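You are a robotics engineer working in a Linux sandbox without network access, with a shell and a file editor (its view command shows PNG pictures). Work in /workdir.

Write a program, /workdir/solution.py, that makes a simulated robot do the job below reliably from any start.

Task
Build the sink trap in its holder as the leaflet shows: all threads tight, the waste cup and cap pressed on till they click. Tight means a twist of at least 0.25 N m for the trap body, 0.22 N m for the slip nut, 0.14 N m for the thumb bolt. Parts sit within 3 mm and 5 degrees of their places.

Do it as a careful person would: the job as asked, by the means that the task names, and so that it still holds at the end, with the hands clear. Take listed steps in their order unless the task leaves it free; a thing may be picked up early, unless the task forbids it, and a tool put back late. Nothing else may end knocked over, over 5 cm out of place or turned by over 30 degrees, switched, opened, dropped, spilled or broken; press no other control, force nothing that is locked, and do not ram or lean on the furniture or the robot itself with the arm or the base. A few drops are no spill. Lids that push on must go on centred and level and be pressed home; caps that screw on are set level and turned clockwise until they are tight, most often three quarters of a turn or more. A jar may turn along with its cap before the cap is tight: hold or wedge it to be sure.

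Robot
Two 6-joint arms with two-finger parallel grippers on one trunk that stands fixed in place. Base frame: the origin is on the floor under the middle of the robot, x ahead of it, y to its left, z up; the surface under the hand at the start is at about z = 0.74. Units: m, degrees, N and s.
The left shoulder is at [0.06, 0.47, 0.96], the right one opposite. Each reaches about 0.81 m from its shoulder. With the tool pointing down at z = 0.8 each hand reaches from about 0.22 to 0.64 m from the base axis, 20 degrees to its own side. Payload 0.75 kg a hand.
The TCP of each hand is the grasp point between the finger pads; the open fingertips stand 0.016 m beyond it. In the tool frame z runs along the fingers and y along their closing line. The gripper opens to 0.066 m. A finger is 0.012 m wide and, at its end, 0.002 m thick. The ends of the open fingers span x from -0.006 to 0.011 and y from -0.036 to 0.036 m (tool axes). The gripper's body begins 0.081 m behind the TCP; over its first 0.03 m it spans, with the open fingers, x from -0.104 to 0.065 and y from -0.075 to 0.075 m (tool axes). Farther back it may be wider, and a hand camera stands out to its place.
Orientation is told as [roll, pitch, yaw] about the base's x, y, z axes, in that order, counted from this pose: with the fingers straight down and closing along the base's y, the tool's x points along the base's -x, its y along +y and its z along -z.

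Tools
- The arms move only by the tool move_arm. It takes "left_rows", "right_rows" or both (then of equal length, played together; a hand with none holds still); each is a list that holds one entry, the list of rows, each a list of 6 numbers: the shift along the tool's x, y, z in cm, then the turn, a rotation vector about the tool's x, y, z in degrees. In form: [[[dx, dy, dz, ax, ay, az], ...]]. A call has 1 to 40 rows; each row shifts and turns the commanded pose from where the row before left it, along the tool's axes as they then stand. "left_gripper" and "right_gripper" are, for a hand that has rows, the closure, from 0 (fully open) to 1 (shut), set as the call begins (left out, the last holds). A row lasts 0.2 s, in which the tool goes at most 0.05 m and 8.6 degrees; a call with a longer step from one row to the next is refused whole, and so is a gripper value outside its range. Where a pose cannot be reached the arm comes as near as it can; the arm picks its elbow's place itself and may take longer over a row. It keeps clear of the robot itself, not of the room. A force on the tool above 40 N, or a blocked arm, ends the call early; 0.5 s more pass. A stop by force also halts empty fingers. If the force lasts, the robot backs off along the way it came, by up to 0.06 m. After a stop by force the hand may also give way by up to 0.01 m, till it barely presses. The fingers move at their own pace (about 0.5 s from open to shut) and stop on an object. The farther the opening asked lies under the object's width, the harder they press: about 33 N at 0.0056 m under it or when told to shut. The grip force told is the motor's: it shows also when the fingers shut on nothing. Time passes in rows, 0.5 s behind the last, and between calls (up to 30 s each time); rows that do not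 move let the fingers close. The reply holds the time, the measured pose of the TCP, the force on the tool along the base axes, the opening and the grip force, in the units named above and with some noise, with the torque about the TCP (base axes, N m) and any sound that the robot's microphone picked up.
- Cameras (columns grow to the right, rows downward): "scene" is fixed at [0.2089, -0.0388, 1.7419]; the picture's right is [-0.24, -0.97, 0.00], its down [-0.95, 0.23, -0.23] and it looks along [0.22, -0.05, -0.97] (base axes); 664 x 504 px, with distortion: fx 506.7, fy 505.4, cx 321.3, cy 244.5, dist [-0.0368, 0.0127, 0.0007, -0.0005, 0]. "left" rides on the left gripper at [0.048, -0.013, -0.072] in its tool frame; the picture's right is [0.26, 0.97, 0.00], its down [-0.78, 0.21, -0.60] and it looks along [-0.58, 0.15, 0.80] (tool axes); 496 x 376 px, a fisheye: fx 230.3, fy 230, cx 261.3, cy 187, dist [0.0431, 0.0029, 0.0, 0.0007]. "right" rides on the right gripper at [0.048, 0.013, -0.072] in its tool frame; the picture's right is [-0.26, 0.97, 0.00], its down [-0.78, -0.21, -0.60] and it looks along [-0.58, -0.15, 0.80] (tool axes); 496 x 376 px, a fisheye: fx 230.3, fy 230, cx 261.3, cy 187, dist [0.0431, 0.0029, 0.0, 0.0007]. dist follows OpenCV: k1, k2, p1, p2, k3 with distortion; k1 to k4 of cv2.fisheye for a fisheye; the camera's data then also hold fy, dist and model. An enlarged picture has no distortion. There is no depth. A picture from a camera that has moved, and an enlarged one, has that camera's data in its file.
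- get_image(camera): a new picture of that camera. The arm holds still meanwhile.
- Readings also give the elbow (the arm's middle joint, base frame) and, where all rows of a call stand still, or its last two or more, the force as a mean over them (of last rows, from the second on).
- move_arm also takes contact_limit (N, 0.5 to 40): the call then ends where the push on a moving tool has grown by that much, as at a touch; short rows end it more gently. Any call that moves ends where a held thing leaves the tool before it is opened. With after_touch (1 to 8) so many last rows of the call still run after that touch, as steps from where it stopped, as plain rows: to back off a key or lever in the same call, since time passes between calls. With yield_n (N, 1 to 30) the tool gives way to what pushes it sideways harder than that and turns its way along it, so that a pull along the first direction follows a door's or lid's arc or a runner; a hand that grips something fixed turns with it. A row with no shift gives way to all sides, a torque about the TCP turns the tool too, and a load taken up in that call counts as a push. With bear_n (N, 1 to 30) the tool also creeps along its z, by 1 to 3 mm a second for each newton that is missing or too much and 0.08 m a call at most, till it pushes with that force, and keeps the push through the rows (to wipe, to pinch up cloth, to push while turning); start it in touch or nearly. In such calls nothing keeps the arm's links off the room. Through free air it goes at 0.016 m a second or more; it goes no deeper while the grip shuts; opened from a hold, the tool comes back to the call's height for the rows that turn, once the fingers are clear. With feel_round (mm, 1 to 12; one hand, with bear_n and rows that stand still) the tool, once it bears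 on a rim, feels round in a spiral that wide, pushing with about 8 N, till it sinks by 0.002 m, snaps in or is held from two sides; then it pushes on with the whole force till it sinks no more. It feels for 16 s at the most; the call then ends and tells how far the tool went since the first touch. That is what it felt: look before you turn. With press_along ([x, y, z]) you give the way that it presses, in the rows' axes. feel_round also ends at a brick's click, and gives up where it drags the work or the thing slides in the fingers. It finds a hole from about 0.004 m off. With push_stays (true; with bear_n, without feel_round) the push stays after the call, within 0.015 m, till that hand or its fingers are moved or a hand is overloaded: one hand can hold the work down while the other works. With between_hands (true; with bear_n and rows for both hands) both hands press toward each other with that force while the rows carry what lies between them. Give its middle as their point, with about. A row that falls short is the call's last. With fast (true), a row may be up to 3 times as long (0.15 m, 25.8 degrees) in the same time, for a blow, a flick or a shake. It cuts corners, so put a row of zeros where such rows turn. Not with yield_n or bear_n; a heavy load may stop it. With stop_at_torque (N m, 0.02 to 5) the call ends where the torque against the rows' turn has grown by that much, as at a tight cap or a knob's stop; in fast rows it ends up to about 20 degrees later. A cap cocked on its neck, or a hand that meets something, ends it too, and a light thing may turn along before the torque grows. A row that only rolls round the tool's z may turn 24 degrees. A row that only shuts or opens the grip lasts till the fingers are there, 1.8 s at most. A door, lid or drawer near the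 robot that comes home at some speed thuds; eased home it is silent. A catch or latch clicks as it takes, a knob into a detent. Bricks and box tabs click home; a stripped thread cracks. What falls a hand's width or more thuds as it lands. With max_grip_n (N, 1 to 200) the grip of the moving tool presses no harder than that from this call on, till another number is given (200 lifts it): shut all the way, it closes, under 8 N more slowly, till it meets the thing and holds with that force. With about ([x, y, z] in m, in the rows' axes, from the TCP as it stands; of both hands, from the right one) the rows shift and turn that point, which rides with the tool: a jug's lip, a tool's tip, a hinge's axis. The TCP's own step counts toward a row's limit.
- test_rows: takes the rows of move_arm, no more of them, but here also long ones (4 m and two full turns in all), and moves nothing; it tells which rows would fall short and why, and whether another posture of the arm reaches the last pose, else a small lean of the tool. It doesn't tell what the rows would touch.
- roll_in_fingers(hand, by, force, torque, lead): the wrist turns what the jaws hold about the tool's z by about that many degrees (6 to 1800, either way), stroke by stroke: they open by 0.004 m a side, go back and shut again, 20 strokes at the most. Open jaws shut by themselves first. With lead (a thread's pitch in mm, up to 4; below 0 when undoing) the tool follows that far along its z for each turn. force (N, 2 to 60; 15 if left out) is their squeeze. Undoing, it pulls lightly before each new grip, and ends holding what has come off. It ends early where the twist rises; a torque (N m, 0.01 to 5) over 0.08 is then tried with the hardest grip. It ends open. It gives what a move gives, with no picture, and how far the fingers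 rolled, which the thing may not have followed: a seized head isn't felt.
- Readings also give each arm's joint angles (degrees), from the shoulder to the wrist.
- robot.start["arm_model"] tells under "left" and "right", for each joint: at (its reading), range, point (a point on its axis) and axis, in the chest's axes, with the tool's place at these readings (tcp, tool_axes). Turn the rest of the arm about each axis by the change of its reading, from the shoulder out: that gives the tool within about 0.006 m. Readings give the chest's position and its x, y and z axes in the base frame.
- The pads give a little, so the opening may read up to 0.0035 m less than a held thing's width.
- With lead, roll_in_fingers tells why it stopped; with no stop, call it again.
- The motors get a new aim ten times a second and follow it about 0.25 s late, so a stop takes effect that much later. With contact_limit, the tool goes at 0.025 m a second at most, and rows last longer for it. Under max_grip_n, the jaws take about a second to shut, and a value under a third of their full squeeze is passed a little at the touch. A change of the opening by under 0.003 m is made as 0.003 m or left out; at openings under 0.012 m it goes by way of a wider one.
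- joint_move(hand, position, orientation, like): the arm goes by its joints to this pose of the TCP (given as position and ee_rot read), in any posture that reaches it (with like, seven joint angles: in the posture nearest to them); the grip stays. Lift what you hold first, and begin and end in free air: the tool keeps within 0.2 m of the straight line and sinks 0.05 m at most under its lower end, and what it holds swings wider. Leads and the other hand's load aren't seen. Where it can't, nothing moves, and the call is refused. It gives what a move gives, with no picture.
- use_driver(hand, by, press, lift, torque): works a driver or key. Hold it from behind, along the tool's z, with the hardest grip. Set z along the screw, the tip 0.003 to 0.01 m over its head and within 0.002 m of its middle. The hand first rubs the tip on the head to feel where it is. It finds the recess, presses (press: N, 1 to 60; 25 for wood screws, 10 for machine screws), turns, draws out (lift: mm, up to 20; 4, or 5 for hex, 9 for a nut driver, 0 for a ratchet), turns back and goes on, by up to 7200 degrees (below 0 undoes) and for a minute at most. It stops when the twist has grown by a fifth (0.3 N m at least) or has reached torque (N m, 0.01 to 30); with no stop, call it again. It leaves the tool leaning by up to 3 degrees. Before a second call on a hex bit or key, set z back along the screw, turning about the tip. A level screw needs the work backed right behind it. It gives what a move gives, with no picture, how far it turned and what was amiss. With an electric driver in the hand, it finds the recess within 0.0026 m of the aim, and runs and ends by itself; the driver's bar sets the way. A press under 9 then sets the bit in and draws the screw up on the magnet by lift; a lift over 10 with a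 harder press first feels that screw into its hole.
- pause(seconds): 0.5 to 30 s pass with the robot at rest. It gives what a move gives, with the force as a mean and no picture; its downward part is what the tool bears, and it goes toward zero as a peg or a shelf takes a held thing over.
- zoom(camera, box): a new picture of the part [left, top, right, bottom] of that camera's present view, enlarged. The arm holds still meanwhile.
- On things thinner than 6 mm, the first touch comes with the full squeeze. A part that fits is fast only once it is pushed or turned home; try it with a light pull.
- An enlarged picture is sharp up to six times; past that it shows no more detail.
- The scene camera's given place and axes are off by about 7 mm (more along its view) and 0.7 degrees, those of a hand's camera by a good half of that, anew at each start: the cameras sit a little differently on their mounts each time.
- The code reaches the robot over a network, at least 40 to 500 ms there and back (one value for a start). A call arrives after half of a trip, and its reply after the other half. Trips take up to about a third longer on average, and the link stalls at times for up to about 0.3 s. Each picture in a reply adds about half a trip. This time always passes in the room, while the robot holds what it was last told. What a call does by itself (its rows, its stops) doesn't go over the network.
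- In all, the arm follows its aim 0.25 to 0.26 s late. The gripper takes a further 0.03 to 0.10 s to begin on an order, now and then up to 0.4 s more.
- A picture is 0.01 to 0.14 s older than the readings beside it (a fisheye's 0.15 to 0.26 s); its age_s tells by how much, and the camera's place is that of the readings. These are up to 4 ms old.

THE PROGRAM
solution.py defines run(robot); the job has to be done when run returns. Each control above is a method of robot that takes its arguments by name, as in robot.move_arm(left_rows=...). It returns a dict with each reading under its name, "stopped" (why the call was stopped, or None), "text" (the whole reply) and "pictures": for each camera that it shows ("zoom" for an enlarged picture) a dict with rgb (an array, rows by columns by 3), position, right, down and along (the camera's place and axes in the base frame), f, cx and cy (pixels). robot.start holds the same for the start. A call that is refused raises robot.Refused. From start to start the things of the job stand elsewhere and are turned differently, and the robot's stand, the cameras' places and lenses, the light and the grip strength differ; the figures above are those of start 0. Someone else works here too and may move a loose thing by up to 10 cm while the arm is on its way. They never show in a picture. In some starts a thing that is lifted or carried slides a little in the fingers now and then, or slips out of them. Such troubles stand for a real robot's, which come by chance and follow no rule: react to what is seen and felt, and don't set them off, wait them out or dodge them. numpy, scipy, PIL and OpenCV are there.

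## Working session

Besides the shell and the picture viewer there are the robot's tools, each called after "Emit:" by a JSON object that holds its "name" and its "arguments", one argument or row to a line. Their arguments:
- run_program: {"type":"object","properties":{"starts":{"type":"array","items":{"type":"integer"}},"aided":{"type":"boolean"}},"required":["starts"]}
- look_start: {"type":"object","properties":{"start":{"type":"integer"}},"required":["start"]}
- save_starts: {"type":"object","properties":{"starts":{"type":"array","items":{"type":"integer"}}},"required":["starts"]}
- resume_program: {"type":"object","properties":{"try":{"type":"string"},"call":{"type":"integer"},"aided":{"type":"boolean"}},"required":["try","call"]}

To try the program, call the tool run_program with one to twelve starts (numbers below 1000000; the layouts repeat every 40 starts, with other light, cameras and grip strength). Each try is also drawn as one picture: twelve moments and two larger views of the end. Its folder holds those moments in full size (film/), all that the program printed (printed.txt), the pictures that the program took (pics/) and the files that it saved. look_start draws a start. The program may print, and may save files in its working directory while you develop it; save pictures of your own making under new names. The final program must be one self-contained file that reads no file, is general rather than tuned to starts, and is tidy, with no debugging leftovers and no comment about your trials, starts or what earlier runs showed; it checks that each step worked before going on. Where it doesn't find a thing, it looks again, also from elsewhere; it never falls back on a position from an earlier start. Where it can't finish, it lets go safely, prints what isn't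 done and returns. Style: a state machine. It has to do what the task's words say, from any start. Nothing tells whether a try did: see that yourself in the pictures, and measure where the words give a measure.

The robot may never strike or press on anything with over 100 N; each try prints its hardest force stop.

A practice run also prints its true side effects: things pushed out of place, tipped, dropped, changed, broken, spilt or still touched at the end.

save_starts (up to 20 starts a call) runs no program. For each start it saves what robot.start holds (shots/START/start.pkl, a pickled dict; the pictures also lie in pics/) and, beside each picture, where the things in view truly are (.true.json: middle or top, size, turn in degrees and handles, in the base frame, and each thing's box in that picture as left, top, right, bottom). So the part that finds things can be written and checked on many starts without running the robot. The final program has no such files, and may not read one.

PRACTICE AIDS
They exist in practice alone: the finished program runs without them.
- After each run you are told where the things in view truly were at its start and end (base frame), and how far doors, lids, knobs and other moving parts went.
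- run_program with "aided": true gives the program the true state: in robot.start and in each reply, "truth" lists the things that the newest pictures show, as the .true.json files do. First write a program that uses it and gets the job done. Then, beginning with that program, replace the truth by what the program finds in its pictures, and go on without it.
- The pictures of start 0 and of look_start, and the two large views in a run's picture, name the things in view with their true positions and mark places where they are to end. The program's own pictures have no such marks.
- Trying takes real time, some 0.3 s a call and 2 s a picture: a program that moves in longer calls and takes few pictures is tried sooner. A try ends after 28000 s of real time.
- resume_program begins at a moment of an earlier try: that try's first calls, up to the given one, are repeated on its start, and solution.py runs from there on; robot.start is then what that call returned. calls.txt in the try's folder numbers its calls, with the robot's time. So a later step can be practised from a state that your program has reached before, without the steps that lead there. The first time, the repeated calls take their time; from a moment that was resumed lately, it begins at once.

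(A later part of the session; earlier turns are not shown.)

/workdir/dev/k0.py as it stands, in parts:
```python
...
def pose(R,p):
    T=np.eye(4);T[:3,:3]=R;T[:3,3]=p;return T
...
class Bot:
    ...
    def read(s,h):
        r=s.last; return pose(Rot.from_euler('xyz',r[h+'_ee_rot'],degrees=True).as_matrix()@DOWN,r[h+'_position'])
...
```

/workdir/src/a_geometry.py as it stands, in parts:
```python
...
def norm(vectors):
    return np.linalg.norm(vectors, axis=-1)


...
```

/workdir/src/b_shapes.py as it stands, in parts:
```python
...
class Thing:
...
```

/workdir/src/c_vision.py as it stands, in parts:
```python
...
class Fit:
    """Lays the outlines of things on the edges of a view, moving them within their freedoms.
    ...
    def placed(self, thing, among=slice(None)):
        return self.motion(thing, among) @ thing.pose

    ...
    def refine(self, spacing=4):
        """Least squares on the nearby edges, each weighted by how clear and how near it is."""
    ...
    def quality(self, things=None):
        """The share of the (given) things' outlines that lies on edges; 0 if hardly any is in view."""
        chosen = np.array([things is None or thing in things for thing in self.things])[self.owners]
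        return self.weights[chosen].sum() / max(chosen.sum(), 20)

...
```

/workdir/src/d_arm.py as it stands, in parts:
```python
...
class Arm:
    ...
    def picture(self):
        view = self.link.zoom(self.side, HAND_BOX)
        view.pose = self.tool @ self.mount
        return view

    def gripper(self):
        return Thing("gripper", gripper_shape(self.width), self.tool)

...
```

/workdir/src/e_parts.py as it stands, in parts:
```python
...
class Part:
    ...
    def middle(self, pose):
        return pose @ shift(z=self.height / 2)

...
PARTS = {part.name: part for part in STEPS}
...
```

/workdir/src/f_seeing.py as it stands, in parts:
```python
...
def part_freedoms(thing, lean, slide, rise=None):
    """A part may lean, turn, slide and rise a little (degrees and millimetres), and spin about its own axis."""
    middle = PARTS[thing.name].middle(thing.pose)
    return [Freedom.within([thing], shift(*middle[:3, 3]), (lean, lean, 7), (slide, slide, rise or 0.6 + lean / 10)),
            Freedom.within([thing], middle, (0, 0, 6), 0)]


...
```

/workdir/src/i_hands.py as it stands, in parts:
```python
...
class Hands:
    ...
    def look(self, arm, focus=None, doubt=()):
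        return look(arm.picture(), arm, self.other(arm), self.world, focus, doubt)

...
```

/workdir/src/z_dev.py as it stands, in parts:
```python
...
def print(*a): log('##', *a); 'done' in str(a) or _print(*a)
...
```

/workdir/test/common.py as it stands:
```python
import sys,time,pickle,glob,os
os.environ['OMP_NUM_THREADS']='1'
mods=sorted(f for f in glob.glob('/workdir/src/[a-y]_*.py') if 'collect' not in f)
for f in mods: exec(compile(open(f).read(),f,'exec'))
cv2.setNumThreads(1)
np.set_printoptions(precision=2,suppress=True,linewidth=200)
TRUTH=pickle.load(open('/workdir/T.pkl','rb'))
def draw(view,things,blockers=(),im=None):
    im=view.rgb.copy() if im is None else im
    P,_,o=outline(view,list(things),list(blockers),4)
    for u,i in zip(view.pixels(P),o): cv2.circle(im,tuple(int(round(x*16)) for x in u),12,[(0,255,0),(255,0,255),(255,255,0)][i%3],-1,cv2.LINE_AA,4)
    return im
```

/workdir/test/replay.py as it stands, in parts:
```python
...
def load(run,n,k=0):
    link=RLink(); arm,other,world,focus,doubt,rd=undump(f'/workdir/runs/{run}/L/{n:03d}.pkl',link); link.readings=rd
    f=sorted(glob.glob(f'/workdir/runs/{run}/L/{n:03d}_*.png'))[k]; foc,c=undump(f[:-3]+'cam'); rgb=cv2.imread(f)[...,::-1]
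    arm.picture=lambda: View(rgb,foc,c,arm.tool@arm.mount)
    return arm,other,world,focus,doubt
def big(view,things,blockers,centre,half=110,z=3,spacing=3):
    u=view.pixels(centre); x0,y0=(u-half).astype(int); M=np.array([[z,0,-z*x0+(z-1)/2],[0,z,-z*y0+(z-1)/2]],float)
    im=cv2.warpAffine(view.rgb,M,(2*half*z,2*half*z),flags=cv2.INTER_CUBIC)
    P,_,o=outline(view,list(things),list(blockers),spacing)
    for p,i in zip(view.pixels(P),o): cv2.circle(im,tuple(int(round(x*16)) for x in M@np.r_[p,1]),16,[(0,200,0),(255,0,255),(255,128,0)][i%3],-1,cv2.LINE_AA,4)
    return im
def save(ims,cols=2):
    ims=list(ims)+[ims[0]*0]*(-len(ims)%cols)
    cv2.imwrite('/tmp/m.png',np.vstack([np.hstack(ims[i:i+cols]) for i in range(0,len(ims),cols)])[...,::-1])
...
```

```bash
cd /workdir && cat src/f_seeing.py src/g_looking.py
```

```text
# ------------------------------------------------------------------------------------------ seeing

WORK_AREA = np.array([(-0.26, -0.40), (0.22, 0.42)])  # corners about the holder's place on the board
SCENE_CAMERA_DOUBT = (0.45, (4.5, 4.5, 7))


def stitched_view(link, corners, resolution=0.6 * MM):
    """Enlarged pictures from the scene camera, joined into one view that covers the corners."""
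    plain = View.of(link.robot.start["pictures"]["scene"])
    along = corners.mean(0) - plain.eye
    zoom = np.clip(norm(along) / resolution / plain.focal, 1, 5.5)
    right = unit(np.cross(along, np.cross(corners[1] - corners[0], along)))
    pose = shift(*plain.eye)
    pose[:3, :3] = np.c_[right, np.cross(unit(along), right), unit(along)]
    span = View(plain.rgb, zoom * plain.focal, (0, 0), pose).pixels(corners)
    width, height = np.minimum(np.ptp(span, axis=0), 2200).astype(int)
    view = View(np.zeros((height, width, 3), np.uint8), zoom * plain.focal, -span.min(0), pose)
    wanted = cv2.convexHull(plain.pixels(corners).astype(np.float32))
    first, last = np.maximum(wanted.min((0, 1)), 0), np.minimum(wanted.max((0, 1)), plain.size)
    size = plain.size / zoom
    counts = np.ceil((last - first) / (0.92 * size)).astype(int)
    deepest = np.zeros((height, width), np.uint8)
    for index in np.ndindex(*counts):
        corner = np.clip(first + (last - first) * (np.array(index) + 0.5) / counts - size / 2, 0, plain.size - size)
        box = corner + size * np.array([(0, 0), (1, 0), (1, 1), (0, 1)])
        if cv2.intersectConvexConvex(wanted, box.astype(np.float32))[0] > 0.02 * size.prod():
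            tile = link.zoom("scene", [*box[0], *box[2]])
            warp = partial(cv2.warpPerspective, M=view.projection @ inverse(tile.projection), dsize=(width, height))
            rows, columns = (np.minimum(np.arange(n), np.arange(n)[::-1]) for n in tile.rgb.shape[:2])
            depth = warp(np.minimum(np.minimum.outer(rows, columns), 255).astype(np.uint8))
            view.rgb[depth > deepest] = warp(tile.rgb, flags=cv2.INTER_CUBIC)[depth > deepest]
            deepest = np.maximum(deepest, depth)
    return view


def blue_board(view):
    """The board's rough pose, from the largest blue patch."""
    count, labels, stats, _ = cv2.connectedComponentsWithStats(view.masks["blue"].astype(np.uint8))
    if count < 2:
        raise Setback("the blue board is not in sight")
    patch = view.on_level(np.argwhere(labels == 1 + stats[1:, cv2.CC_STAT_AREA].argmax())[:, ::-1], BOARD_TOP)
    corners = cv2.boxPoints(cv2.minAreaRect(patch[:, :2].astype(np.float32))).astype(float)
    x, y = min(corners[1] - corners[0], corners[2] - corners[1], key=norm)
    return shift(*corners.mean(0), BOARD_TOP) @ rz(np.arctan(y / x)) @ shift(x=-np.mean(BOARD_OUTLINE[:2]) * MM)


def best_fit(fits, enough, rating=Fit.quality):
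    """The best of the fits; they are made one by one until one is good enough."""
    best = None
    for fit in fits:
        if best is None or rating(fit) > rating(best):
            best = fit
        if rating(best) > enough:
            break
    return best


def fit_alone(view, things, blockers, freedoms, starts=((0, 0),), scale=1.0):
    """Fits things in a view whose camera is known: where they are, then by coarse searches from the starts."""
    def fits():
        yield Fit(view, things, blockers, freedoms).refine()
        for start in starts:
            fit = Fit(view, things, blockers, freedoms)
            fit.state[0, 3:5] = start
            fit.hunt(0, rounds=6, spacing=9, scale=scale)
            yield fit.refine()
    return best_fit(fits(), SURE_FIT)


def grid(xs, ys):
    """All pairs, those nearest to the origin first."""
    pairs = np.stack(np.meshgrid(xs, ys), -1).reshape(-1, 2)
    return pairs[np.argsort(norm(pairs), kind="stable")]


def locate_board(view, world):
    """Fits the board in a scene view. The first such fit also mends the camera's pose, for this view and later ones."""
    first = world.scene_mending is None
    mending = np.eye(4) if first else world.scene_mending
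    view.pose = mending @ view.pose
    freedoms = [Freedom.within([world.board], view.pose, *(SCENE_CAMERA_DOUBT if first else (0.01, 0.1))),
                Freedom.within([world.board], world.board.pose, (0, 0, 2), (10, 10, 0))]

    def fits():
        for _ in range(4):
            fit = Fit(view, [world.board], [], freedoms)
            for k, scale in ((1, 1.0), (0, 1.2), (1, 0.2), (0, 0.4)):
                fit.hunt(k, rounds=5, spacing=20, scale=scale)
            yield fit.refine().refine()

    fit = best_fit(fits(), 1)
    if fit.quality() < FAIR_FIT:
        raise Setback("the board's outline is not clear")
    seen, found = fit.placed(world.board), fit.placed(world.board, slice(1, None))
    world.board.pose, world.scene_mending = found, found @ inverse(seen) @ mending
    view.pose = found @ inverse(seen) @ view.pose


def locate_holder(view, world):
    """Fits the holder, and moves what stands in it along."""
    world.straighten()
    holder = world.holder
    fit = fit_alone(view, [holder], world.trap, [Freedom.within([holder], holder.pose, (0, 0, 2), (4, 4, 0))])
    if fit.quality() < GOOD_FIT:
        anywhere = Freedom.within([holder, *world.trap], holder.pose, (0, 0, 25), (40, 40, 0))
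        fit = best_fit([fit, fit_alone(view, [holder], world.trap, [anywhere], grid(*[range(-3, 4)] * 2), 0.6)], 1)
    if fit.quality() < FAIR_FIT:
        raise Setback("the holder is not in sight")
    motion = fit.motion(holder)
    for thing in (holder, *world.trap):
        thing.pose = motion @ thing.pose


def locate_leaflet(view, world):
    """Fits the leaflet that leans behind the board; unseen, it is taken to be right at the board's edge."""
    world.leaflet.pose = world.board.pose @ LEAFLET_PLACE
    behind = Freedom.within([world.leaflet], shift(*world.leaflet.pose[:3, 3]), (0.3, 1, 8), (25, 25, 1))
    fit = fit_alone(view, [world.leaflet], [], [behind], grid([0], range(-5, 6)), 0.7)
    world.leaflet.pose = fit.placed(world.leaflet) if fit.quality() > FAIR_FIT else shift(-0.03) @ world.leaflet.pose


def rest_turns(part, any_way):
    """The orientations in which a part is usually found, or all in which it can rest."""
    count = 32 if part.height > 60 * MM else 16
    yaws = rz(circle(count))
    turns = list(yaws[:count // part.sides:2] if part.sides else yaws[:1]) if part.stands or any_way else []
    if part.height < 25 * MM and (part.joining != "drop" or any_way):
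        turns += list(rz(circle(6)) @ ry(17 * DEG))
    if any_way and not part.reversible:
        turns += [turn @ rx(np.pi) for turn in turns]
    for roll in part.lying or ((0,) if any_way and part.height > 15 * MM else ()):
        for lean in (90, 106, 78) if any_way or part.height > 60 * MM else (90,):
            distinct = count // 2 if part.reversible else count
            turns += list(yaws[:distinct] @ ry(lean * DEG) @ rz(roll * DEG))
    return grounded(part, turns)


def grounded(part, turns):
    """Poses of the part, turned in these ways, with its middle over the origin and its lowest point at 0."""
    centred = np.array(turns) @ shift(z=-part.height / 2)
    return raised(centred, -apply(centred, part.shape.skin)[..., 2].min(1))


def free_spots(view, world, part, area, blockers):
    """Points on the ground in an area where the view shows edges and the part's colour, and nothing known."""
    pixel = norm(apply(world.board.pose, np.r_[area.mean(0), 0]) - view.eye) / view.focal
    window = int(norm(np.subtract(*part.shape.bounds)) / pixel)
    busy, tinted = (cv2.blur(image.astype(np.float32), (window, window))
                    for image in (view.edge_map[0], view.masks[part.colour]))
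    spots = np.mgrid[area[0, 0]:area[1, 0]:4 * pixel, area[0, 1]:area[1, 1]:4 * pixel].reshape(2, -1).T
    spots = apply(world.board.pose, np.c_[spots, np.zeros(len(spots))])
    spots[:, 2] = world.ground_level(spots, fittings=False)
    middles = spots + UP * min(part.height / 2, 25 * MM)
    seen = view.pixels(middles)
    places = view.index(seen)
    likely = np.flatnonzero(view.shows(seen, window / 4) & (busy.take(places, mode="clip") > 1.2 / window)
                            & (tinted.take(places, mode="clip") > 0.04))
    likely = likely[~hidden(middles[likely], view.eye, blockers)]
    likely = likely[(clearance(spots[likely] + 8 * MM * UP, 0, solids(world)) > 0)
                    & (norm(spots[likely] - world.holder.pose[:3, 3]) > 40 * MM)]
    return spots[likely], places[likely], pixel


def scan(view, world, part, area, blockers, any_way):
    """Slides the part's outline over an area of the table; gives the likeliest poses, the best first."""
    spots, places, pixel = free_spots(view, world, part, area, blockers)
    size = max(0.115 * pixel * view.focal, 30 * MM)
    cells = np.floor((spots[:, :2] - spots[:, :2].min(0, initial=1)) / size) @ (1, 1000)
    turns, found = rest_turns(part, any_way), []
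    for cell in np.unique(cells):
        members, moves = spots[cells == cell], places[cells == cell]
        middle = np.argmin(norm(members - members.mean(0)))
        for turn in turns:
            pose = shift(*members[middle]) @ turn
            points, tangents, _ = outline(view, [Thing(part.name, part.shape, pose)], [], 8 * MM / pixel)
            edges, core = (view.index(view.pixels(p))[:, None] + (moves - moves[middle])
                           for p in (points, apply(pose, part.shape.core[::2])))
            score = view.closeness(edges, view.normals(points, tangents), 7) - 0.4 * len(points)
            score[view.masks[part.colour].take(core, mode="clip").mean(0) < 0.35] = 0
            for _ in range(2):
                best = score.argmax()
                if score[best] > 0:
                    found.append((score[best], shift(*members[best]) @ turn))
                score[(abs(members - members[best]) < 25 * MM).all(1)] = 0
    return [pose for _, pose in sorted(found, key=lambda entry: -entry[0])]


def fit_loose(view, world, part, pose, blockers):
    """Fits a loose part from a rough pose; gives evidence, quality and pose.

    A level rest is believed sooner than a leaning one, above all where there is no step to lean on.
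    """
    thing, found = Thing(part.name, part.shape, pose), [(0.0, 0.0, pose)]
    for lean, starts, belief in ((8, [(0, 0)], 0.0), (6, [], 0.93), (0.7, [], 1.0)):
        thing.pose = world.rested(part, thing.pose, level_within=4 if lean > 1 else 35)
        fit = fit_alone(view, [thing], blockers, part_freedoms(thing, lean, 2.5), starts)
        thing.pose = fit.placed(thing)
        if fit.quality() < POOR_FIT:
            break
        if lean > 1 and np.ptp(world.ground_level(apply(thing.pose, part.shape.skin))) < MM:
            belief *= 0.8
        if shows_colour(view, part, thing.pose, blockers):
            found.append((belief * fit.evidence(), min(fit.quality(), fit.weakest() + 0.1), thing.pose))
    return max(found, key=itemgetter(0))


def shows_colour(view, part, pose, blockers):
    """Whether most of the part is in sight, and has its colour there."""
    core = apply(pose, part.shape.core)
    seen = core[view.shows(view.pixels(core)) & ~hidden(core, view.eye, blockers)]
    return len(seen) > 0.4 * len(core) and view.masks[part.colour].take(view.index(view.pixels(seen))).mean() > 0.45


def part_freedoms(thing, lean, slide, rise=None):
    """A part may lean, turn, slide and rise a little (degrees and millimetres), and spin about its own axis."""
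    middle = PARTS[thing.name].middle(thing.pose)
    return [Freedom.within([thing], shift(*middle[:3, 3]), (lean, lean, 7), (slide, slide, rise or 0.6 + lean / 10)),
            Freedom.within([thing], middle, (0, 0, 6), 0)]


def solids(world):
    """The known parts, as far as they keep another one from being there or from being seen."""
    return [Thing(thing.name, thing.shape.filled, thing.pose) for thing in (*world.loose.values(), *world.trap)]


def is_new(view, world, part, pose):
    """Whether a part in this pose would be neither within nor behind the known ones."""
    core = apply(pose, part.shape.core)
    return np.mean(clearance(core, 0, solids(world)) < 0) < 0.2 and hidden(core, view.eye, solids(world)).mean() < 0.55


def may_be_drawn(view, world, part, pose):
    """Whether a part in this pose would show against the leaflet, whose drawings can pass for it."""
    return hidden(2 * apply(pose, part.shape.core) - view.eye, view.eye, [world.leaflet]).mean() > 0.3


def forget_moved(view, world):
    """Forgets the loose parts that are gone from their places, as far as these are in sight."""
    standing = [world.holder, *world.trap]
    for name, thing in list(world.loose.items()):
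        in_sight = hidden(apply(thing.pose, thing.shape.core), view.eye, standing).mean() < 0.3
        if in_sight and fit_loose(view, world, PARTS[name], thing.pose, standing)[1] < GOOD_FIT:
            del world.loose[name]


def find_part(view, world, part, area, blockers, any_way):
    """The quality and the pose of the best fit of a part in an area, apart from all that is known."""
    blockers = [world.leaflet, world.holder, *blockers, *solids(world)]
    tried, best = [], (0.0, 0.0, None)
    for pose in scan(view, world, part, area, blockers, any_way):
        middle = part.middle(pose)[:3, 3]
        if any_way and may_be_drawn(view, world, part, pose):
            continue
        if sum(norm(middle - other) < 20 * MM for other in tried) < 2 + 2 * any_way:
            tried.append(middle)
            found = fit_loose(view, world, part, pose, blockers)
            if found[0] > best[0] and is_new(view, world, part, found[2]):
                best = found
        if len(tried) == 8 + 6 * any_way or (len(tried) > 3 and best[1] > SURE_FIT):
            break
    return best[1:]


def find_parts(view, world, parts, area, blockers=()):
    """Notes the parts that a view shows as loose. The clearest fits have the first choice of a place.

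    The cap has the last choice, since its plain outline also fits the necks of other parts.
    """
    first = [part for part in parts if part.shape is not WASTE_CAP and len(parts) > 1]
    rounds = ((first, False, SURE_FIT), (first, False, 0.7), (parts, False, 0.7), (parts, True, 0.7))
    for wanted, any_way, bar in rounds:
        missing = [part for part in wanted if part.name not in world.loose]
        found = [(*find_part(view, world, part, area, blockers, any_way), part) for part in missing]
        for quality, pose, part in sorted(found, key=itemgetter(0), reverse=True):
            if quality > bar and is_new(view, world, part, pose):
                world.note_loose(part, world.foot_first(part, pose))


def clearance(points, radii, things, enough=40 * MM):
    """For each ball (or point) the gap to the nearest of the things; wider gaps count as `enough`."""
    flat, radii = points.reshape(-1, 3), np.broadcast_to(radii, points.shape[:-1]).ravel()
    gaps = np.full(len(flat), enough)
    for thing in things:
        local, (low, high) = apply(inverse(thing.pose), flat), thing.shape.bounds
        x, y, z = np.maximum(low - local, local - high).T
        near = np.flatnonzero(np.maximum(np.maximum(x, y), z) - radii < gaps)
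        gaps[near] = np.minimum(gaps[near], thing.shape.distance(local[near]) - radii[near])
    return gaps.reshape(points.shape[:-1])




# ----------------------------------------------------------------------------- the hand's own view

def look(view, arm, other_arm, world, focus=None, doubt=()):
    """Finds the hand camera against the board and all on it, and fits the focus within its doubt.

    Gives the fit, which tells how well each thing showed.
    """
    world.straighten()
    slopes, camera_doubt = arm.camera_doubt()
    standing = [world.holder, *world.trap]
    loose = [thing for thing in world.loose.values() if thing is focus or view.shows(view.pixels(thing.pose[:3, 3]))]
    things = [world.board, *standing, *loose]
    blockers = [arm.gripper(), other_arm.gripper()] + ([arm.carried()] if arm.load else [])
    freedoms = [Freedom(things, view.eye, np.linalg.cholesky(camera_doubt)),
                Freedom.within(standing, world.holder.pose, (0, 0, 0.3), (0.5, 0.5, 0))]
    for swaying, play in ((world.trap, 0.7), (world.trap[3:], 0.2)):
        if swaying:
            freedoms.append(Freedom.within(swaying, swaying[0].pose, (0.4, 0.4, 2), (play, play, 0.3)))
    freedoms += [part_freedoms(thing, 3, 2.5)[0] for thing in loose if thing is not focus]
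    if focus:
        freedoms += part_freedoms(focus, *doubt)

    def fits():
        for scale in (1.0, 1.0, 1.6, 2.5):
            fit = Fit(view, things, blockers, freedoms)
            fit.hunt(0, scale=scale)
            if focus:
                fit.hunt(len(freedoms) - 2, rounds=5, spacing=8, scale=scale)
            yield fit.refine()

    fit = best_fit(fits(), GOOD_FIT, lambda one: (one.quality() + one.quality([focus] if focus else None)) / 2)
    if max(fit.quality(), fit.quality([thing for thing in things if thing is not focus])) < FAIR_FIT:
        if len(fit.owners) < 60 and not focus:
            return fit
        arm.lose_bearings()
        raise Setback(f"the {arm.side} hand's camera does not see what it should")
    root = freedoms[0].root
    camera = inverse(fit.motion(world.board)) @ view.pose
    arm.correct(camera, root @ fit.spread[:6, :6] @ root.T, slopes, camera_doubt)
    view.pose = arm.tool @ arm.mount
    found = [focus] if fit.quality([focus]) > FAIR_FIT else []
    for thing, pose in [(thing, fit.placed(thing, slice(1, None))) for thing in standing + found]:
        thing.pose = pose
    for thing in found:
        thing.pose = best_rival(view, thing, blockers + [other for other in standing + loose if other is not thing])
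    arm.has_bearings = True
    return fit


def best_rival(view, thing, blockers):
    """The thing's pose, or a rival of it that fits better than the best of so many would by chance."""
    guesses = [Thing(thing.name, thing.shape, pose) for pose in (thing.pose, *PARTS[thing.name].rivals(thing.pose))]
    fits = [Fit(view, [guess], blockers, part_freedoms(guess, 1, 0.7)).refine() for guess in guesses]
    best = np.argmax([fit.evidence() - (2.5 + 0.36 * len(fits)) * (k > 0) for k, fit in enumerate(fits)])
    return fits[best].placed(guesses[best]) if best else thing.pose


def fit_load(view, arm, world):
    """Finds how the part sits in the fingers, in which it may have slid or swung. Gives the fit's quality."""
    carried, blockers = arm.carried(), [arm.gripper(), *world.trap]
    spin = part_freedoms(carried, 0, 0)[1]

    def fits():
        for scale in (1, 2, 2, 4, 4):
            play = Freedom.within([carried], arm.tool @ shift(*PAD), (2, 4 * scale, 2), (1.5 * scale, 1, 1.5 * scale))
            fit = Fit(view, [carried], blockers, [play, spin])
            fit.hunt(0, rounds=4 + scale, spacing=7)
            yield fit.refine()

    def rating(fit):
        return fit.quality() - 0.005 * norm((fit.placed(carried) - carried.pose)[:3, 3]) / MM

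    fit = best_fit(fits(), SURE_FIT, rating)
    if fit.quality() > FAIR_FIT:
        arm.load.pose = inverse(arm.tool) @ fit.placed(carried)
    return fit.quality()
```

```bash
cd /workdir && cat src/c_vision.py; sed -n '/TRAP_BODY/,/DIP_TUBE/p' src/b_shapes.py
```

```text
# ------------------------------------------------------------------------------------------ vision

RANDOM = np.random.default_rng(0)
EDGE_BINS = 8
SURE_FIT, GOOD_FIT, FAIR_FIT, POOR_FIT = 0.78, 0.66, 0.5, 0.35


def white_balance(rgb):
    """The gains that turn the prevailing colour of a picture grey."""
    light = np.log(cv2.GaussianBlur(rgb, (0, 0), 1.0) + 6.0).reshape(-1, 3)
    return np.exp(np.median(light.mean(1, keepdims=True) - light, 0))


class View:
    """A picture without distortion, and the pose of the camera that took it."""

    def __init__(self, rgb, focal, centre, pose):
        self.rgb = np.ascontiguousarray(rgb)
        self.focal, self.centre, self.pose = focal, np.array(centre, float), pose
        self.size = np.array(self.rgb.shape[1::-1])

    @classmethod
    def of(cls, picture, gains=1.0):
        left, _, right = np.linalg.svd(np.array([picture[axis] for axis in ("right", "down", "along")]).T)
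        pose = shift(*picture["position"])
        pose[:3, :3] = left @ right
        rgb = np.minimum(picture["rgb"] * gains + 0.5, 255).astype(np.uint8)
        return cls(rgb, picture["f"], (picture["cx"], picture["cy"]), pose)

    @property
    def eye(self):
        return self.pose[:3, 3]

    @property
    def projection(self):
        """Turns a direction in the base frame into homogeneous pixels."""
        lens = np.array([[self.focal, 0, self.centre[0]], [0, self.focal, self.centre[1]], [0, 0, 1]])
        return lens @ self.pose[:3, :3].T

    def pixels(self, points):
        """Where the points show; those behind the camera come to lie far outside the picture."""
        image = (points - self.eye) @ self.projection.T
        return np.where(image[..., 2:] > 5 * MM, image[..., :2] / np.maximum(image[..., 2:], 5 * MM), -1e4)

    def shows(self, pixels, border=5):
        return ((pixels > border) & (pixels < self.size - border)).all(-1)

    def on_level(self, pixels, z):
        rays = np.c_[pixels, np.ones(len(pixels))] @ inverse(self.projection).T
        return self.eye + rays * (z - self.eye[2]) / rays[:, 2:]

    def normals(self, points, tangents):
        along = unit(self.pixels(points + 0.1 * MM * tangents) - self.pixels(points))
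        return np.c_[along[:, 1], -along[:, 0]]

    def motion(self, points, pivot):
        """How the points move in the picture for each component of a twist about the pivot."""
        axes = self.pose[:3, :3].T
        local = (points - self.eye) @ axes.T
        depth = np.maximum(local[:, 2, None, None], 5 * MM)
        slide = self.focal * (axes[:2] - local[:, :2, None] / depth * axes[2]) / depth
        return np.concatenate([np.cross((points - pivot)[:, None], slide), slide], 2)

    @cached_property
    def colours(self):
        return self.rgb.astype(np.float32)

    def profiles(self, pixels, normals, offsets):
        """The colours along short lines across an edge, averaged along it."""
        lines = pixels[:, None] + offsets[:, None] * normals[:, None]
        along = normals[:, None, ::-1] * (-1, 1)
        return sum(cv2.remap(self.colours, (lines + step * along).astype(np.float32), None, cv2.INTER_CUBIC,
                             borderMode=cv2.BORDER_REPLICATE) for step in range(-2, 3)) / 5

    def edges_near(self, pixels, normals, reach):
        """Offsets and strengths of the four clearest edges within `reach` pixels along each normal."""
        offsets = np.arange(-reach - 1, reach + 1.01, 0.5)
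        profiles = self.profiles(pixels, normals, offsets)
        slope = norm(profiles[:, 3:] - profiles[:, :-3]) / 1.5
        before, here, after = slope[:, :-2], slope[:, 1:-1], slope[:, 2:]
        strength = np.where((here > before) & (here >= after), here, 0)
        place = offsets[1:-4] + 0.75 + 0.25 * (before - after) / np.minimum(before - 2 * here + after, -1e-6)
        best = np.argsort(-strength, 1)[:, :4]
        return np.take_along_axis(place, best, 1), np.take_along_axis(strength, best, 1)

    @cached_property
    def grain(self):
        """The strength of the edges that noise alone makes."""
        angles = circle(300)
        spots = RANDOM.uniform(0.2, 0.8, (300, 2)) * self.size
        return 1.5 * np.percentile(self.edges_near(spots, np.c_[np.cos(angles), np.sin(angles)], 3)[1][:, 0], 25)

    @cached_property
    def masks(self):
        """Which pixels may show a thing of each colour."""
        red, green, blue = np.log(cv2.GaussianBlur(self.colours, (0, 0), 1.0).transpose(2, 0, 1) + 6)
        bright = np.maximum(np.maximum(red, green), blue)
        masks = {"blue": blue - red > 0.36, "red": red - green > 0.55,
                 "gold": (green - blue > 0.42) & (red - green < 0.55),
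                 "black": bright < np.percentile(bright[::8, ::8], 80) - 0.75}
        masks["pale"] = ~(masks["blue"] | masks["red"] | masks["gold"])
        return masks

    @cached_property
    def edge_map(self):
        """The edge pixels, and the direction across the edge at every pixel."""
        smooth = cv2.GaussianBlur(self.colours, (0, 0), 1.0)
        dx, dy = cv2.Sobel(smooth, cv2.CV_32F, 1, 0), cv2.Sobel(smooth, cv2.CV_32F, 0, 1)
        xx, yy, xy = (np.einsum("ijk,ijk->ij", a, b) for a, b in ((dx, dx), (dy, dy), (dx, dy)))
        angle, strength = np.arctan2(2 * xy, xx - yy) / 2, np.sqrt(xx + yy)
        slopes = [(strength * component(angle)).astype(np.int16) for component in (np.cos, np.sin)]
        return cv2.Canny(*slopes, 20, 36, L2gradient=True) > 0, angle

    @cached_property
    def edge_distances(self):
        """For each of a few directions, how far every pixel is from an edge that runs that way."""
        edges, angle = self.edge_map
        maps = []
        for direction in circle(EDGE_BINS) / 2:
            free = np.ones(edges.shape, np.uint8)
            free[edges] = abs(np.cos(angle[edges] - direction)) < 0.94
            maps.append(np.minimum(cv2.distanceTransform(free, cv2.DIST_L2, 3) * 4, 255).astype(np.uint8))
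        return np.array(maps)

    def index(self, pixels):
        """Places of pixels (points, 2, ...) in the flattened picture."""
        whole = np.rint(pixels).astype(np.int32)
        return whole[:, 1] * np.int32(self.size[0]) + whole[:, 0]

    def closeness(self, indices, normals, tolerance):
        """Over points (rows), the sum of: 1 on a matching edge, falling to 0 at `tolerance` pixels off."""
        bins = np.rint(np.arctan2(normals[:, 1], normals[:, 0]) / np.pi * EDGE_BINS).astype(np.int32) % EDGE_BINS
        distances = self.edge_distances.take(indices + bins[:, None] * np.int32(self.size.prod()), mode="clip")
        limit = np.uint8(min(4 * tolerance, 255))
        return len(normals) - np.minimum(distances, limit).sum(0, np.int32) / limit


def hidden(points, eye, things):
    mask = np.zeros(len(points), bool)
    for thing in things:
        back = inverse(thing.pose)
        mask[~mask] = thing.shape.hides(apply(back, points[~mask]), apply(back, eye))
    return mask


def outline(view, things, blockers, spacing):
    """Points and tangents of the things' edges that show in the view, and the index of their owners."""
    found = []
    for index, thing in enumerate(things):
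        points, tangents, labels = thing.shape.edges(apply(inverse(thing.pose), view.eye))
        points = apply(thing.pose, points)
        pixels = view.pixels(points)
        keep = np.flatnonzero(view.shows(pixels))
        cells = (pixels[keep] // spacing).astype(int) @ (1, 1000) + labels[keep] * 1000 ** 2
        keep = keep[np.unique(cells, return_index=True)[1]]
        found.append((points[keep], tangents[keep] @ thing.pose[:3, :3].T, np.full(len(keep), index)))
    points, tangents, owners = (np.concatenate(column) for column in zip(*found))
    keep = ~hidden(points, view.eye, [*things, *blockers])
    return points[keep], tangents[keep], owners[keep]


@dataclass
class Freedom:
    """A way in which some things may be off together: by the twist root @ (unit normal) about the pivot."""
    things: list
    pivot: np.ndarray
    root: np.ndarray

    @classmethod
    def within(cls, things, frame, degrees, millimetres):
        """Standard deviations about and along the axes of a frame."""
        sigmas = np.r_[np.broadcast_to(degrees, 3) * DEG, np.broadcast_to(millimetres, 3) * MM]
        return cls(things, frame[:3, 3], np.kron(np.eye(2), frame[:3, :3]) * sigmas)


class Fit:
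    """Lays the outlines of things on the edges of a view, moving them within their freedoms.

    Earlier freedoms carry the later ones along. The things keep their poses; see `placed`.
    """

    def __init__(self, view, things, blockers, freedoms):
        self.view, self.things, self.blockers, self.freedoms = view, things, blockers, freedoms
        self.state = np.zeros((len(freedoms), 6))
        self.spread = np.eye(self.state.size)
        self.owners, self.weights = np.zeros(0, int), np.zeros(0)

    def motion(self, thing, among=slice(None)):
        motion = np.eye(4)
        for freedom, state in list(zip(self.freedoms, self.state))[among][::-1]:
            if thing in freedom.things:
                motion = twisted(motion, freedom.root @ state, freedom.pivot)
        return motion

    def placed(self, thing, among=slice(None)):
        return self.motion(thing, among) @ thing.pose

    def sample(self, spacing):
        """Picks the edge points that show at present; they are kept in their owners' own frames."""
        things, blockers = ([Thing(t.name, t.shape, self.placed(t)) for t in group]
                            for group in (self.things, self.blockers))
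        points, tangents, self.owners = outline(self.view, things, blockers, spacing)
        back = inverse(np.array([thing.pose for thing in things]))[self.owners]
        self.samples = back @ np.stack([np.c_[points, np.ones(len(points))], np.c_[tangents, 0 * self.owners]], 2)

    def project(self):
        """Pixels and normals of the samples, and how they move with the state of each freedom."""
        poses = np.array([self.placed(thing) for thing in self.things])
        points, tangents = (poses[self.owners, :3] @ self.samples).transpose(2, 0, 1)
        motions = []
        for k, freedom in enumerate(self.freedoms):
            pivot = apply(self.motion(freedom.things[0], slice(k + 1)), freedom.pivot)
            moved = np.array([thing in freedom.things for thing in self.things])[self.owners]
            motions.append(self.view.motion(points, pivot) @ freedom.root * moved[:, None, None])
        return self.view.pixels(points), self.view.normals(points, tangents), motions

    def hunt(self, k, rounds=7, spacing=11, scale=1.0):
        """A coarse random search over one freedom that narrows round by round."""
        for step in range(rounds):
            if step % 3 == 0:
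                self.sample(spacing)
            pixels, normals, motions = self.project()
            moved = np.flatnonzero(motions[k].any((1, 2)))
            if len(moved) < 4 or scale * np.percentile(norm(motions[k][moved]), 90) < 1:
                return
            trials = RANDOM.standard_normal((1200, 6), np.float32) * np.float32(scale) * self.freedoms[k].root.any(0)
            trials[0] = 0
            motion = motions[k][moved].astype(np.float32)
            tolerance = max(2.5, 0.5 * scale * np.median(norm(motion)))
            spots = pixels[moved, :, None].astype(np.float32) + motion @ trials.T
            score = self.view.closeness(self.view.index(spots), normals[moved], tolerance)
            self.state[k] += trials[np.argsort(norm(self.state[k] + trials) ** 2 / 2 - score)[:8]].mean(0)
            scale *= 0.65

    def refine(self, spacing=4):
        """Least squares on the nearby edges, each weighted by how clear and how near it is."""
        self.sample(spacing)
        self.weights = np.zeros(len(self.owners))
        if not len(self.owners):
            return self
        for reach, sigma in ((5, 2.0), (3, 1.0), (3, 0.6)):
            pixels, normals, motions = self.project()
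            slopes = np.einsum("nk,nkj->nj", normals, np.concatenate(motions, 2))
            offsets, strength = self.view.edges_near(pixels, normals, reach)
            clear = np.maximum(strength - self.view.grain, 0) / (strength + 3)
            step, gain = np.zeros(self.state.size), 1 / (6 * sigma ** 2)
            for _ in range(6):
                match = clear * np.exp(-((offsets - (slopes @ step)[:, None]) / sigma) ** 2 / 2)
                match /= match.sum(1, keepdims=True) + 0.1
                self.weights = match.sum(1)
                self.spread = inverse(gain * (slopes.T * self.weights) @ slopes + np.eye(len(step)))
                step = self.spread @ (gain * slopes.T @ (match * offsets).sum(1) - self.state.ravel())
            self.state += step.reshape(-1, 6)
        return self

    def quality(self, things=None):
        """The share of the (given) things' outlines that lies on edges; 0 if hardly any is in view."""
        chosen = np.array([things is None or thing in things for thing in self.things])[self.owners]
        return self.weights[chosen].sum() / max(chosen.sum(), 20)

    def weakest(self):
        """The same share for the direction that matches least; it is low if only straight lines happen to fit."""
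        normals = self.project()[1]
        matched = (normals.T * self.weights) @ normals
        return np.linalg.eigvals(np.linalg.solve(normals.T @ normals + np.eye(2), matched)).real.min()

    def evidence(self):
        """How much more of the outlines lies on edges than would by chance."""
        return (self.weights - POOR_FIT).sum()


def finger_mount(view, mount, width):
    """The hand camera's true pose in the tool frame, from the fingers' straight edges; None if unseen."""
    lines = [((-0.86, 0, 16), (-24.5, 6.56, -48), np.linspace(0.04, 0.6, 16), -1),
             ((8, 3.04, 16), (14.3, 13.36, -12), np.linspace(0.06, 0.8, 12), 1),
             ((8, 0, 16), (-0.86, 0, 16), np.linspace(0.25, 0.75, 3), -1)]
    points, tangents = [], []
    for side in (1, -1):
        for start, end, along, bright_side in lines:
            start, end = (np.array([start, end]) * MM + (0, width / 2, 0)) * (1, side, 1)
            points += list(start + np.outer(along, end - start))
            tangents += [unit(end - start) * side * bright_side] * len(along)
    points, tangents = np.array(points), np.array(tangents)
    prior = np.diag(1 / np.r_[[0.3 * DEG] * 3, [4 * MM] * 3] ** 2)
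    view.pose, total = mount, np.zeros(6)
    for reach in (40, 25, 15, 8, 4, 3):
        normals, offsets = view.normals(points, tangents), np.arange(-reach - 2, reach + 2.01, 0.25)
        light = np.log(np.maximum(view.profiles(view.pixels(points), normals, offsets).max(2), 0) + 30)
        rise = light[:, 12:] - light[:, :-12]
        found, seen = offsets[6:-6][rise.argmax(1)], rise.max(1) > 0.2
        slopes, step = -np.einsum("nk,nkj->nj", normals, view.motion(points, view.eye)), np.zeros(6)
        for _ in range(8):
            weighted = slopes.T * seen / (1 + ((found - slopes @ step) * 5 / reach) ** 2)
            step = np.linalg.solve(weighted @ slopes + prior, weighted @ found - prior @ total)
        view.pose, total = twisted(view.pose, step), total + step
    return view.pose if np.mean(seen & (abs(found) < 1)) > 0.7 else None


TRAP_BODY = Shape(
    lines=rims((28.4, 0.8), (25.3, 0), (28.4, 51.8), (26.5, 55.2), (19.7, 68.7), (17.4, 68.7)),
    flanks=[(28.35, 1.5, 51), (19.7, 57.5, 66.5)],
    tubes=[(25.3, 28.4, 0, 51.8), (16.4, 26.5, 51.7, 55.2), (17.4, 19.7, 55, 68.7)],
    kids=[(shift(z=33.5 * MM) @ ry(np.pi / 2), OUTLET)])
DIP_TUBE = Shape(
```

```bash
cd /workdir && cat > test/p217b.py <<'E'
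exec(open('/workdir/test/replay.py').read())
ims=[]
for n in (19,20):
    arm,other,world,focus,doubt=load('039_start217',n)
    if n==19: p0=focus.pose.copy()
    fit=look(arm.picture(),arm,other,world,focus,doubt)
    print(n,fit.quality([focus]),(focus.pose-p0)[:3,3]*1e3)
    v=fit.view; c=PARTS[focus.name].middle(focus.pose)[:3,3]
    ims.append(big(v,[focus],[arm.gripper()],c,half=80))
    th=Thing(focus.name,focus.shape,p0)
    f2=Fit(v,[th],[arm.gripper()],part_freedoms(th,1,1)).refine(); print(' from scene pose',f2.quality(),(f2.placed(th)-p0)[:3,3]*1e3)
    ims.append(big(v,[th],[arm.gripper()],c,half=80))
save(ims)
E
python3 test/p217b.py
```

```text
19 0.5624673832774164 [ 5.4   8.5  -2.38]
 from scene pose 0.4346232810282372 [ 0.73 -0.64 -0.01]
20 0.5854204666728257 [ 6.4   9.49 -2.76]
 from scene pose 0.4422728659429616 [ 0.72  0.22 -0.44]
```

View /tmp/m.png

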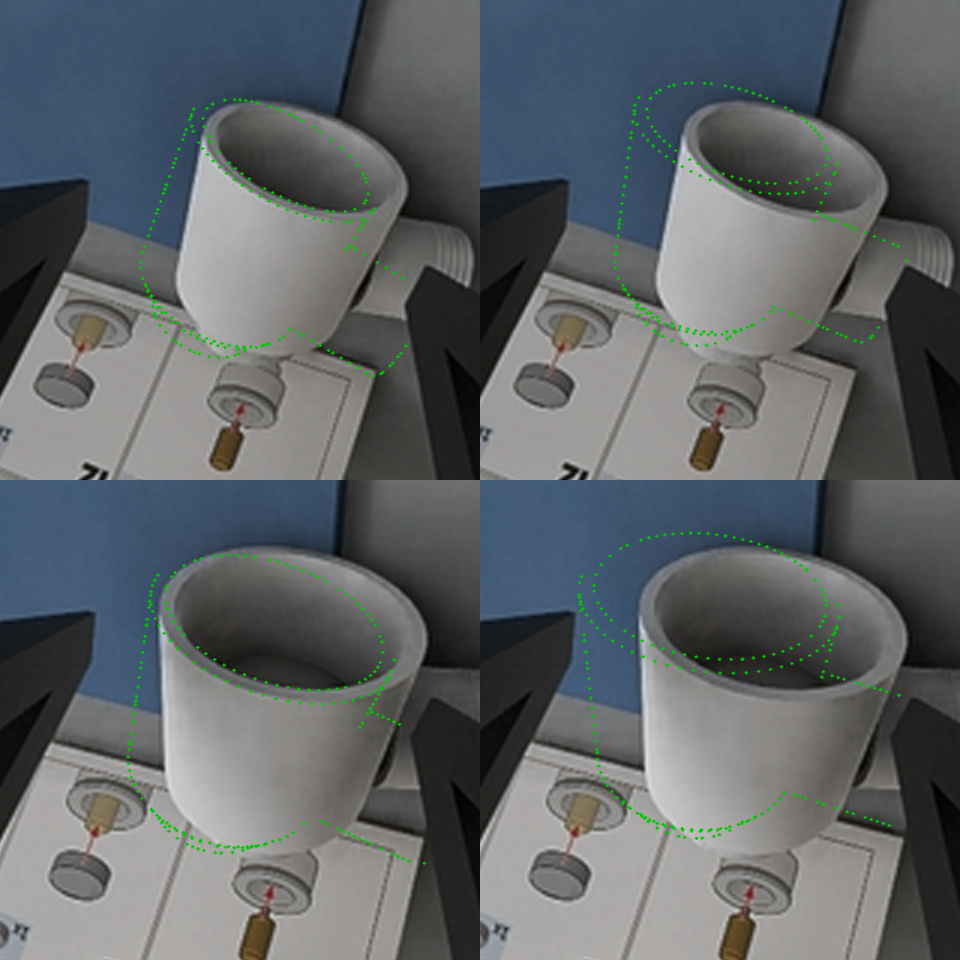

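```bash
cd /workdir && cat > test/takeq.py <<'E'
import glob,re,sys,numpy as np,collections
rows=[]
for f in sorted(sum((glob.glob(f'/workdir/runs/{r}_start*/out.txt') for r in sys.argv[1:]),[])):
    st=None
    for l in open(f):
        m=re.match(r'(\w+) \[(.*?)\] call',l)
        if m: st,part=m.groups()
        m=re.match(r'\s+look(\d+) .*focus([\d.]+) \[(.*?)\] (\d+)° err\[(.*?)\] tilt (\d+)/(\w+)',l)
        if m and st=='take':
            e=np.array(m[5].split(),float); mv=np.array(m[3].split(),float)
            rows.append((float(m[2]),np.linalg.norm(e),np.linalg.norm(mv),part,f.split('/')[3],m[1],m[6],m[7]))
print(len(rows))
for r in sorted(rows):
    if r[0]<0.7 or r[1]>4: print('%.2f err %.1f moved %.1f'%r[:3],*r[3:])
E
python3 test/takeq.py 036 039
```

```text
588
0.09 err 75.6 moved 0.0 waste cap 039_start29 123 0 0
0.15 err 56.1 moved 0.0 trap body 036_start19 51 0 90
0.22 err 94.7 moved 0.0 red washer 039_start12 46 8 0
0.30 err 23.0 moved 0.0 sediment cup 039_start8 4 28 0
0.32 err 30.8 moved 0.0 sediment cup 036_start21 3 0 0
0.33 err 28.7 moved 0.0 slip nut 036_start6 54 0 0
0.39 err 16.8 moved 0.0 dip tube 039_start225 37 89 90
0.40 err 13.2 moved 0.0 dip tube 039_start225 39 81 90
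0.43 err 16.7 moved 0.0 dip tube 039_start225 44 89 90
0.51 err 13.2 moved 8.6 dip tube 039_start225 38 81 90
0.52 err 5.5 moved 9.0 trap body 036_start19 46 86 91
0.56 err 23.0 moved 10.7 sediment cup 039_start8 3 28 0
0.57 err 11.7 moved 2.9 trap body 039_start217 20 85 90
0.58 err 12.8 moved 9.6 trap body 039_start217 19 86 90
0.59 err 4.2 moved 3.5 trap body 036_start19 47 80 91
0.59 err 12.8 moved 4.4 dip tube 039_start225 46 85 90
0.61 err 3.2 moved 5.5 trap body 036_start19 95 96 97
0.62 err 11.5 moved 2.5 dip tube 039_start225 47 86 90
0.63 err 2.4 moved 0.5 trap body 036_start19 96 96 97
0.63 err 9.1 moved 13.6 trap body 036_start19 45 75 91
0.64 err 1.2 moved 0.3 waste strainer 036_start25 84 0 0
0.64 err 6.1 moved 0.4 trap body 036_start19 83 89 90
0.65 err 2.1 moved 0.1 trap body 036_start19 54 89 90
0.65 err 2.4 moved 0.7 trap body 036_start19 127 111 112
0.65 err 5.6 moved 2.4 trap body 036_start19 97 96 97
0.65 err 5.6 moved 3.7 trap body 036_start19 82 89 90
0.66 err 0.9 moved 0.4 waste strainer 039_start28 85 0 0
0.66 err 3.8 moved 0.2 trap body 036_start19 56 89 90
0.68 err 0.9 moved 2.9 dip tube 036_start21 41 3 0
0.68 err 3.6 moved 0.4 trap body 036_start19 55 89 90
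0.68 err 4.2 moved 0.5 trap body 036_start19 112 1 0
0.68 err 6.9 moved 1.4 waste cap 036_start14 125 12 15
0.69 err 0.6 moved 1.1 dip tube 036_start21 42 2 0
0.69 err 1.2 moved 0.5 waste strainer 036_start2 92 1 0
0.69 err 1.5 moved 4.0 trap body 036_start21 19 93 90
0.69 err 1.8 moved 5.2 trap body 036_start1 22 93 90
0.69 err 1.9 moved 1.3 sediment cup 036_start21 4 1 0
0.69 err 5.0 moved 4.5 trap body 036_start19 75 99 100
0.69 err 5.0 moved 1.6 trap body 036_start19 98 96 97
0.70 err 5.0 moved 0.4 trap body 036_start19 76 99 100
0.71 err 5.0 moved 0.4 trap body 036_start19 99 96 97
0.73 err 4.6 moved 4.6 red washer 039_start20 47 2 0
0.75 err 4.8 moved 0.5 trap body 039_start16 18 89 90
0.75 err 6.9 moved 2.0 waste cap 036_start14 124 10 15
0.76 err 6.4 moved 0.5 trap body 039_start225 18 113 113
0.77 err 4.5 moved 3.0 trap body 036_start19 111 1 0
0.78 err 4.3 moved 1.0 trap body 039_start16 17 89 90
0.80 err 8.4 moved 1.7 sediment cup 039_start225 3 1 0
0.81 err 8.5 moved 0.6 sediment cup 039_start225 4 1 0
0.83 err 8.4 moved 0.4 trap body 039_start225 23 90 90
0.84 err 8.7 moved 1.3 trap body 039_start225 22 90 90
0.85 err 6.7 moved 7.3 trap body 039_start225 17 113 113
0.86 err 7.8 moved 0.5 lower sealing ring 039_start225 11 0 0
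0.88 err 7.6 moved 3.3 lower sealing ring 039_start225 10 0 0
0.89 err 4.2 moved 0.7 red washer 039_start225 55 0 0
0.89 err 4.5 moved 9.1 red washer 039_start225 54 1 0
```

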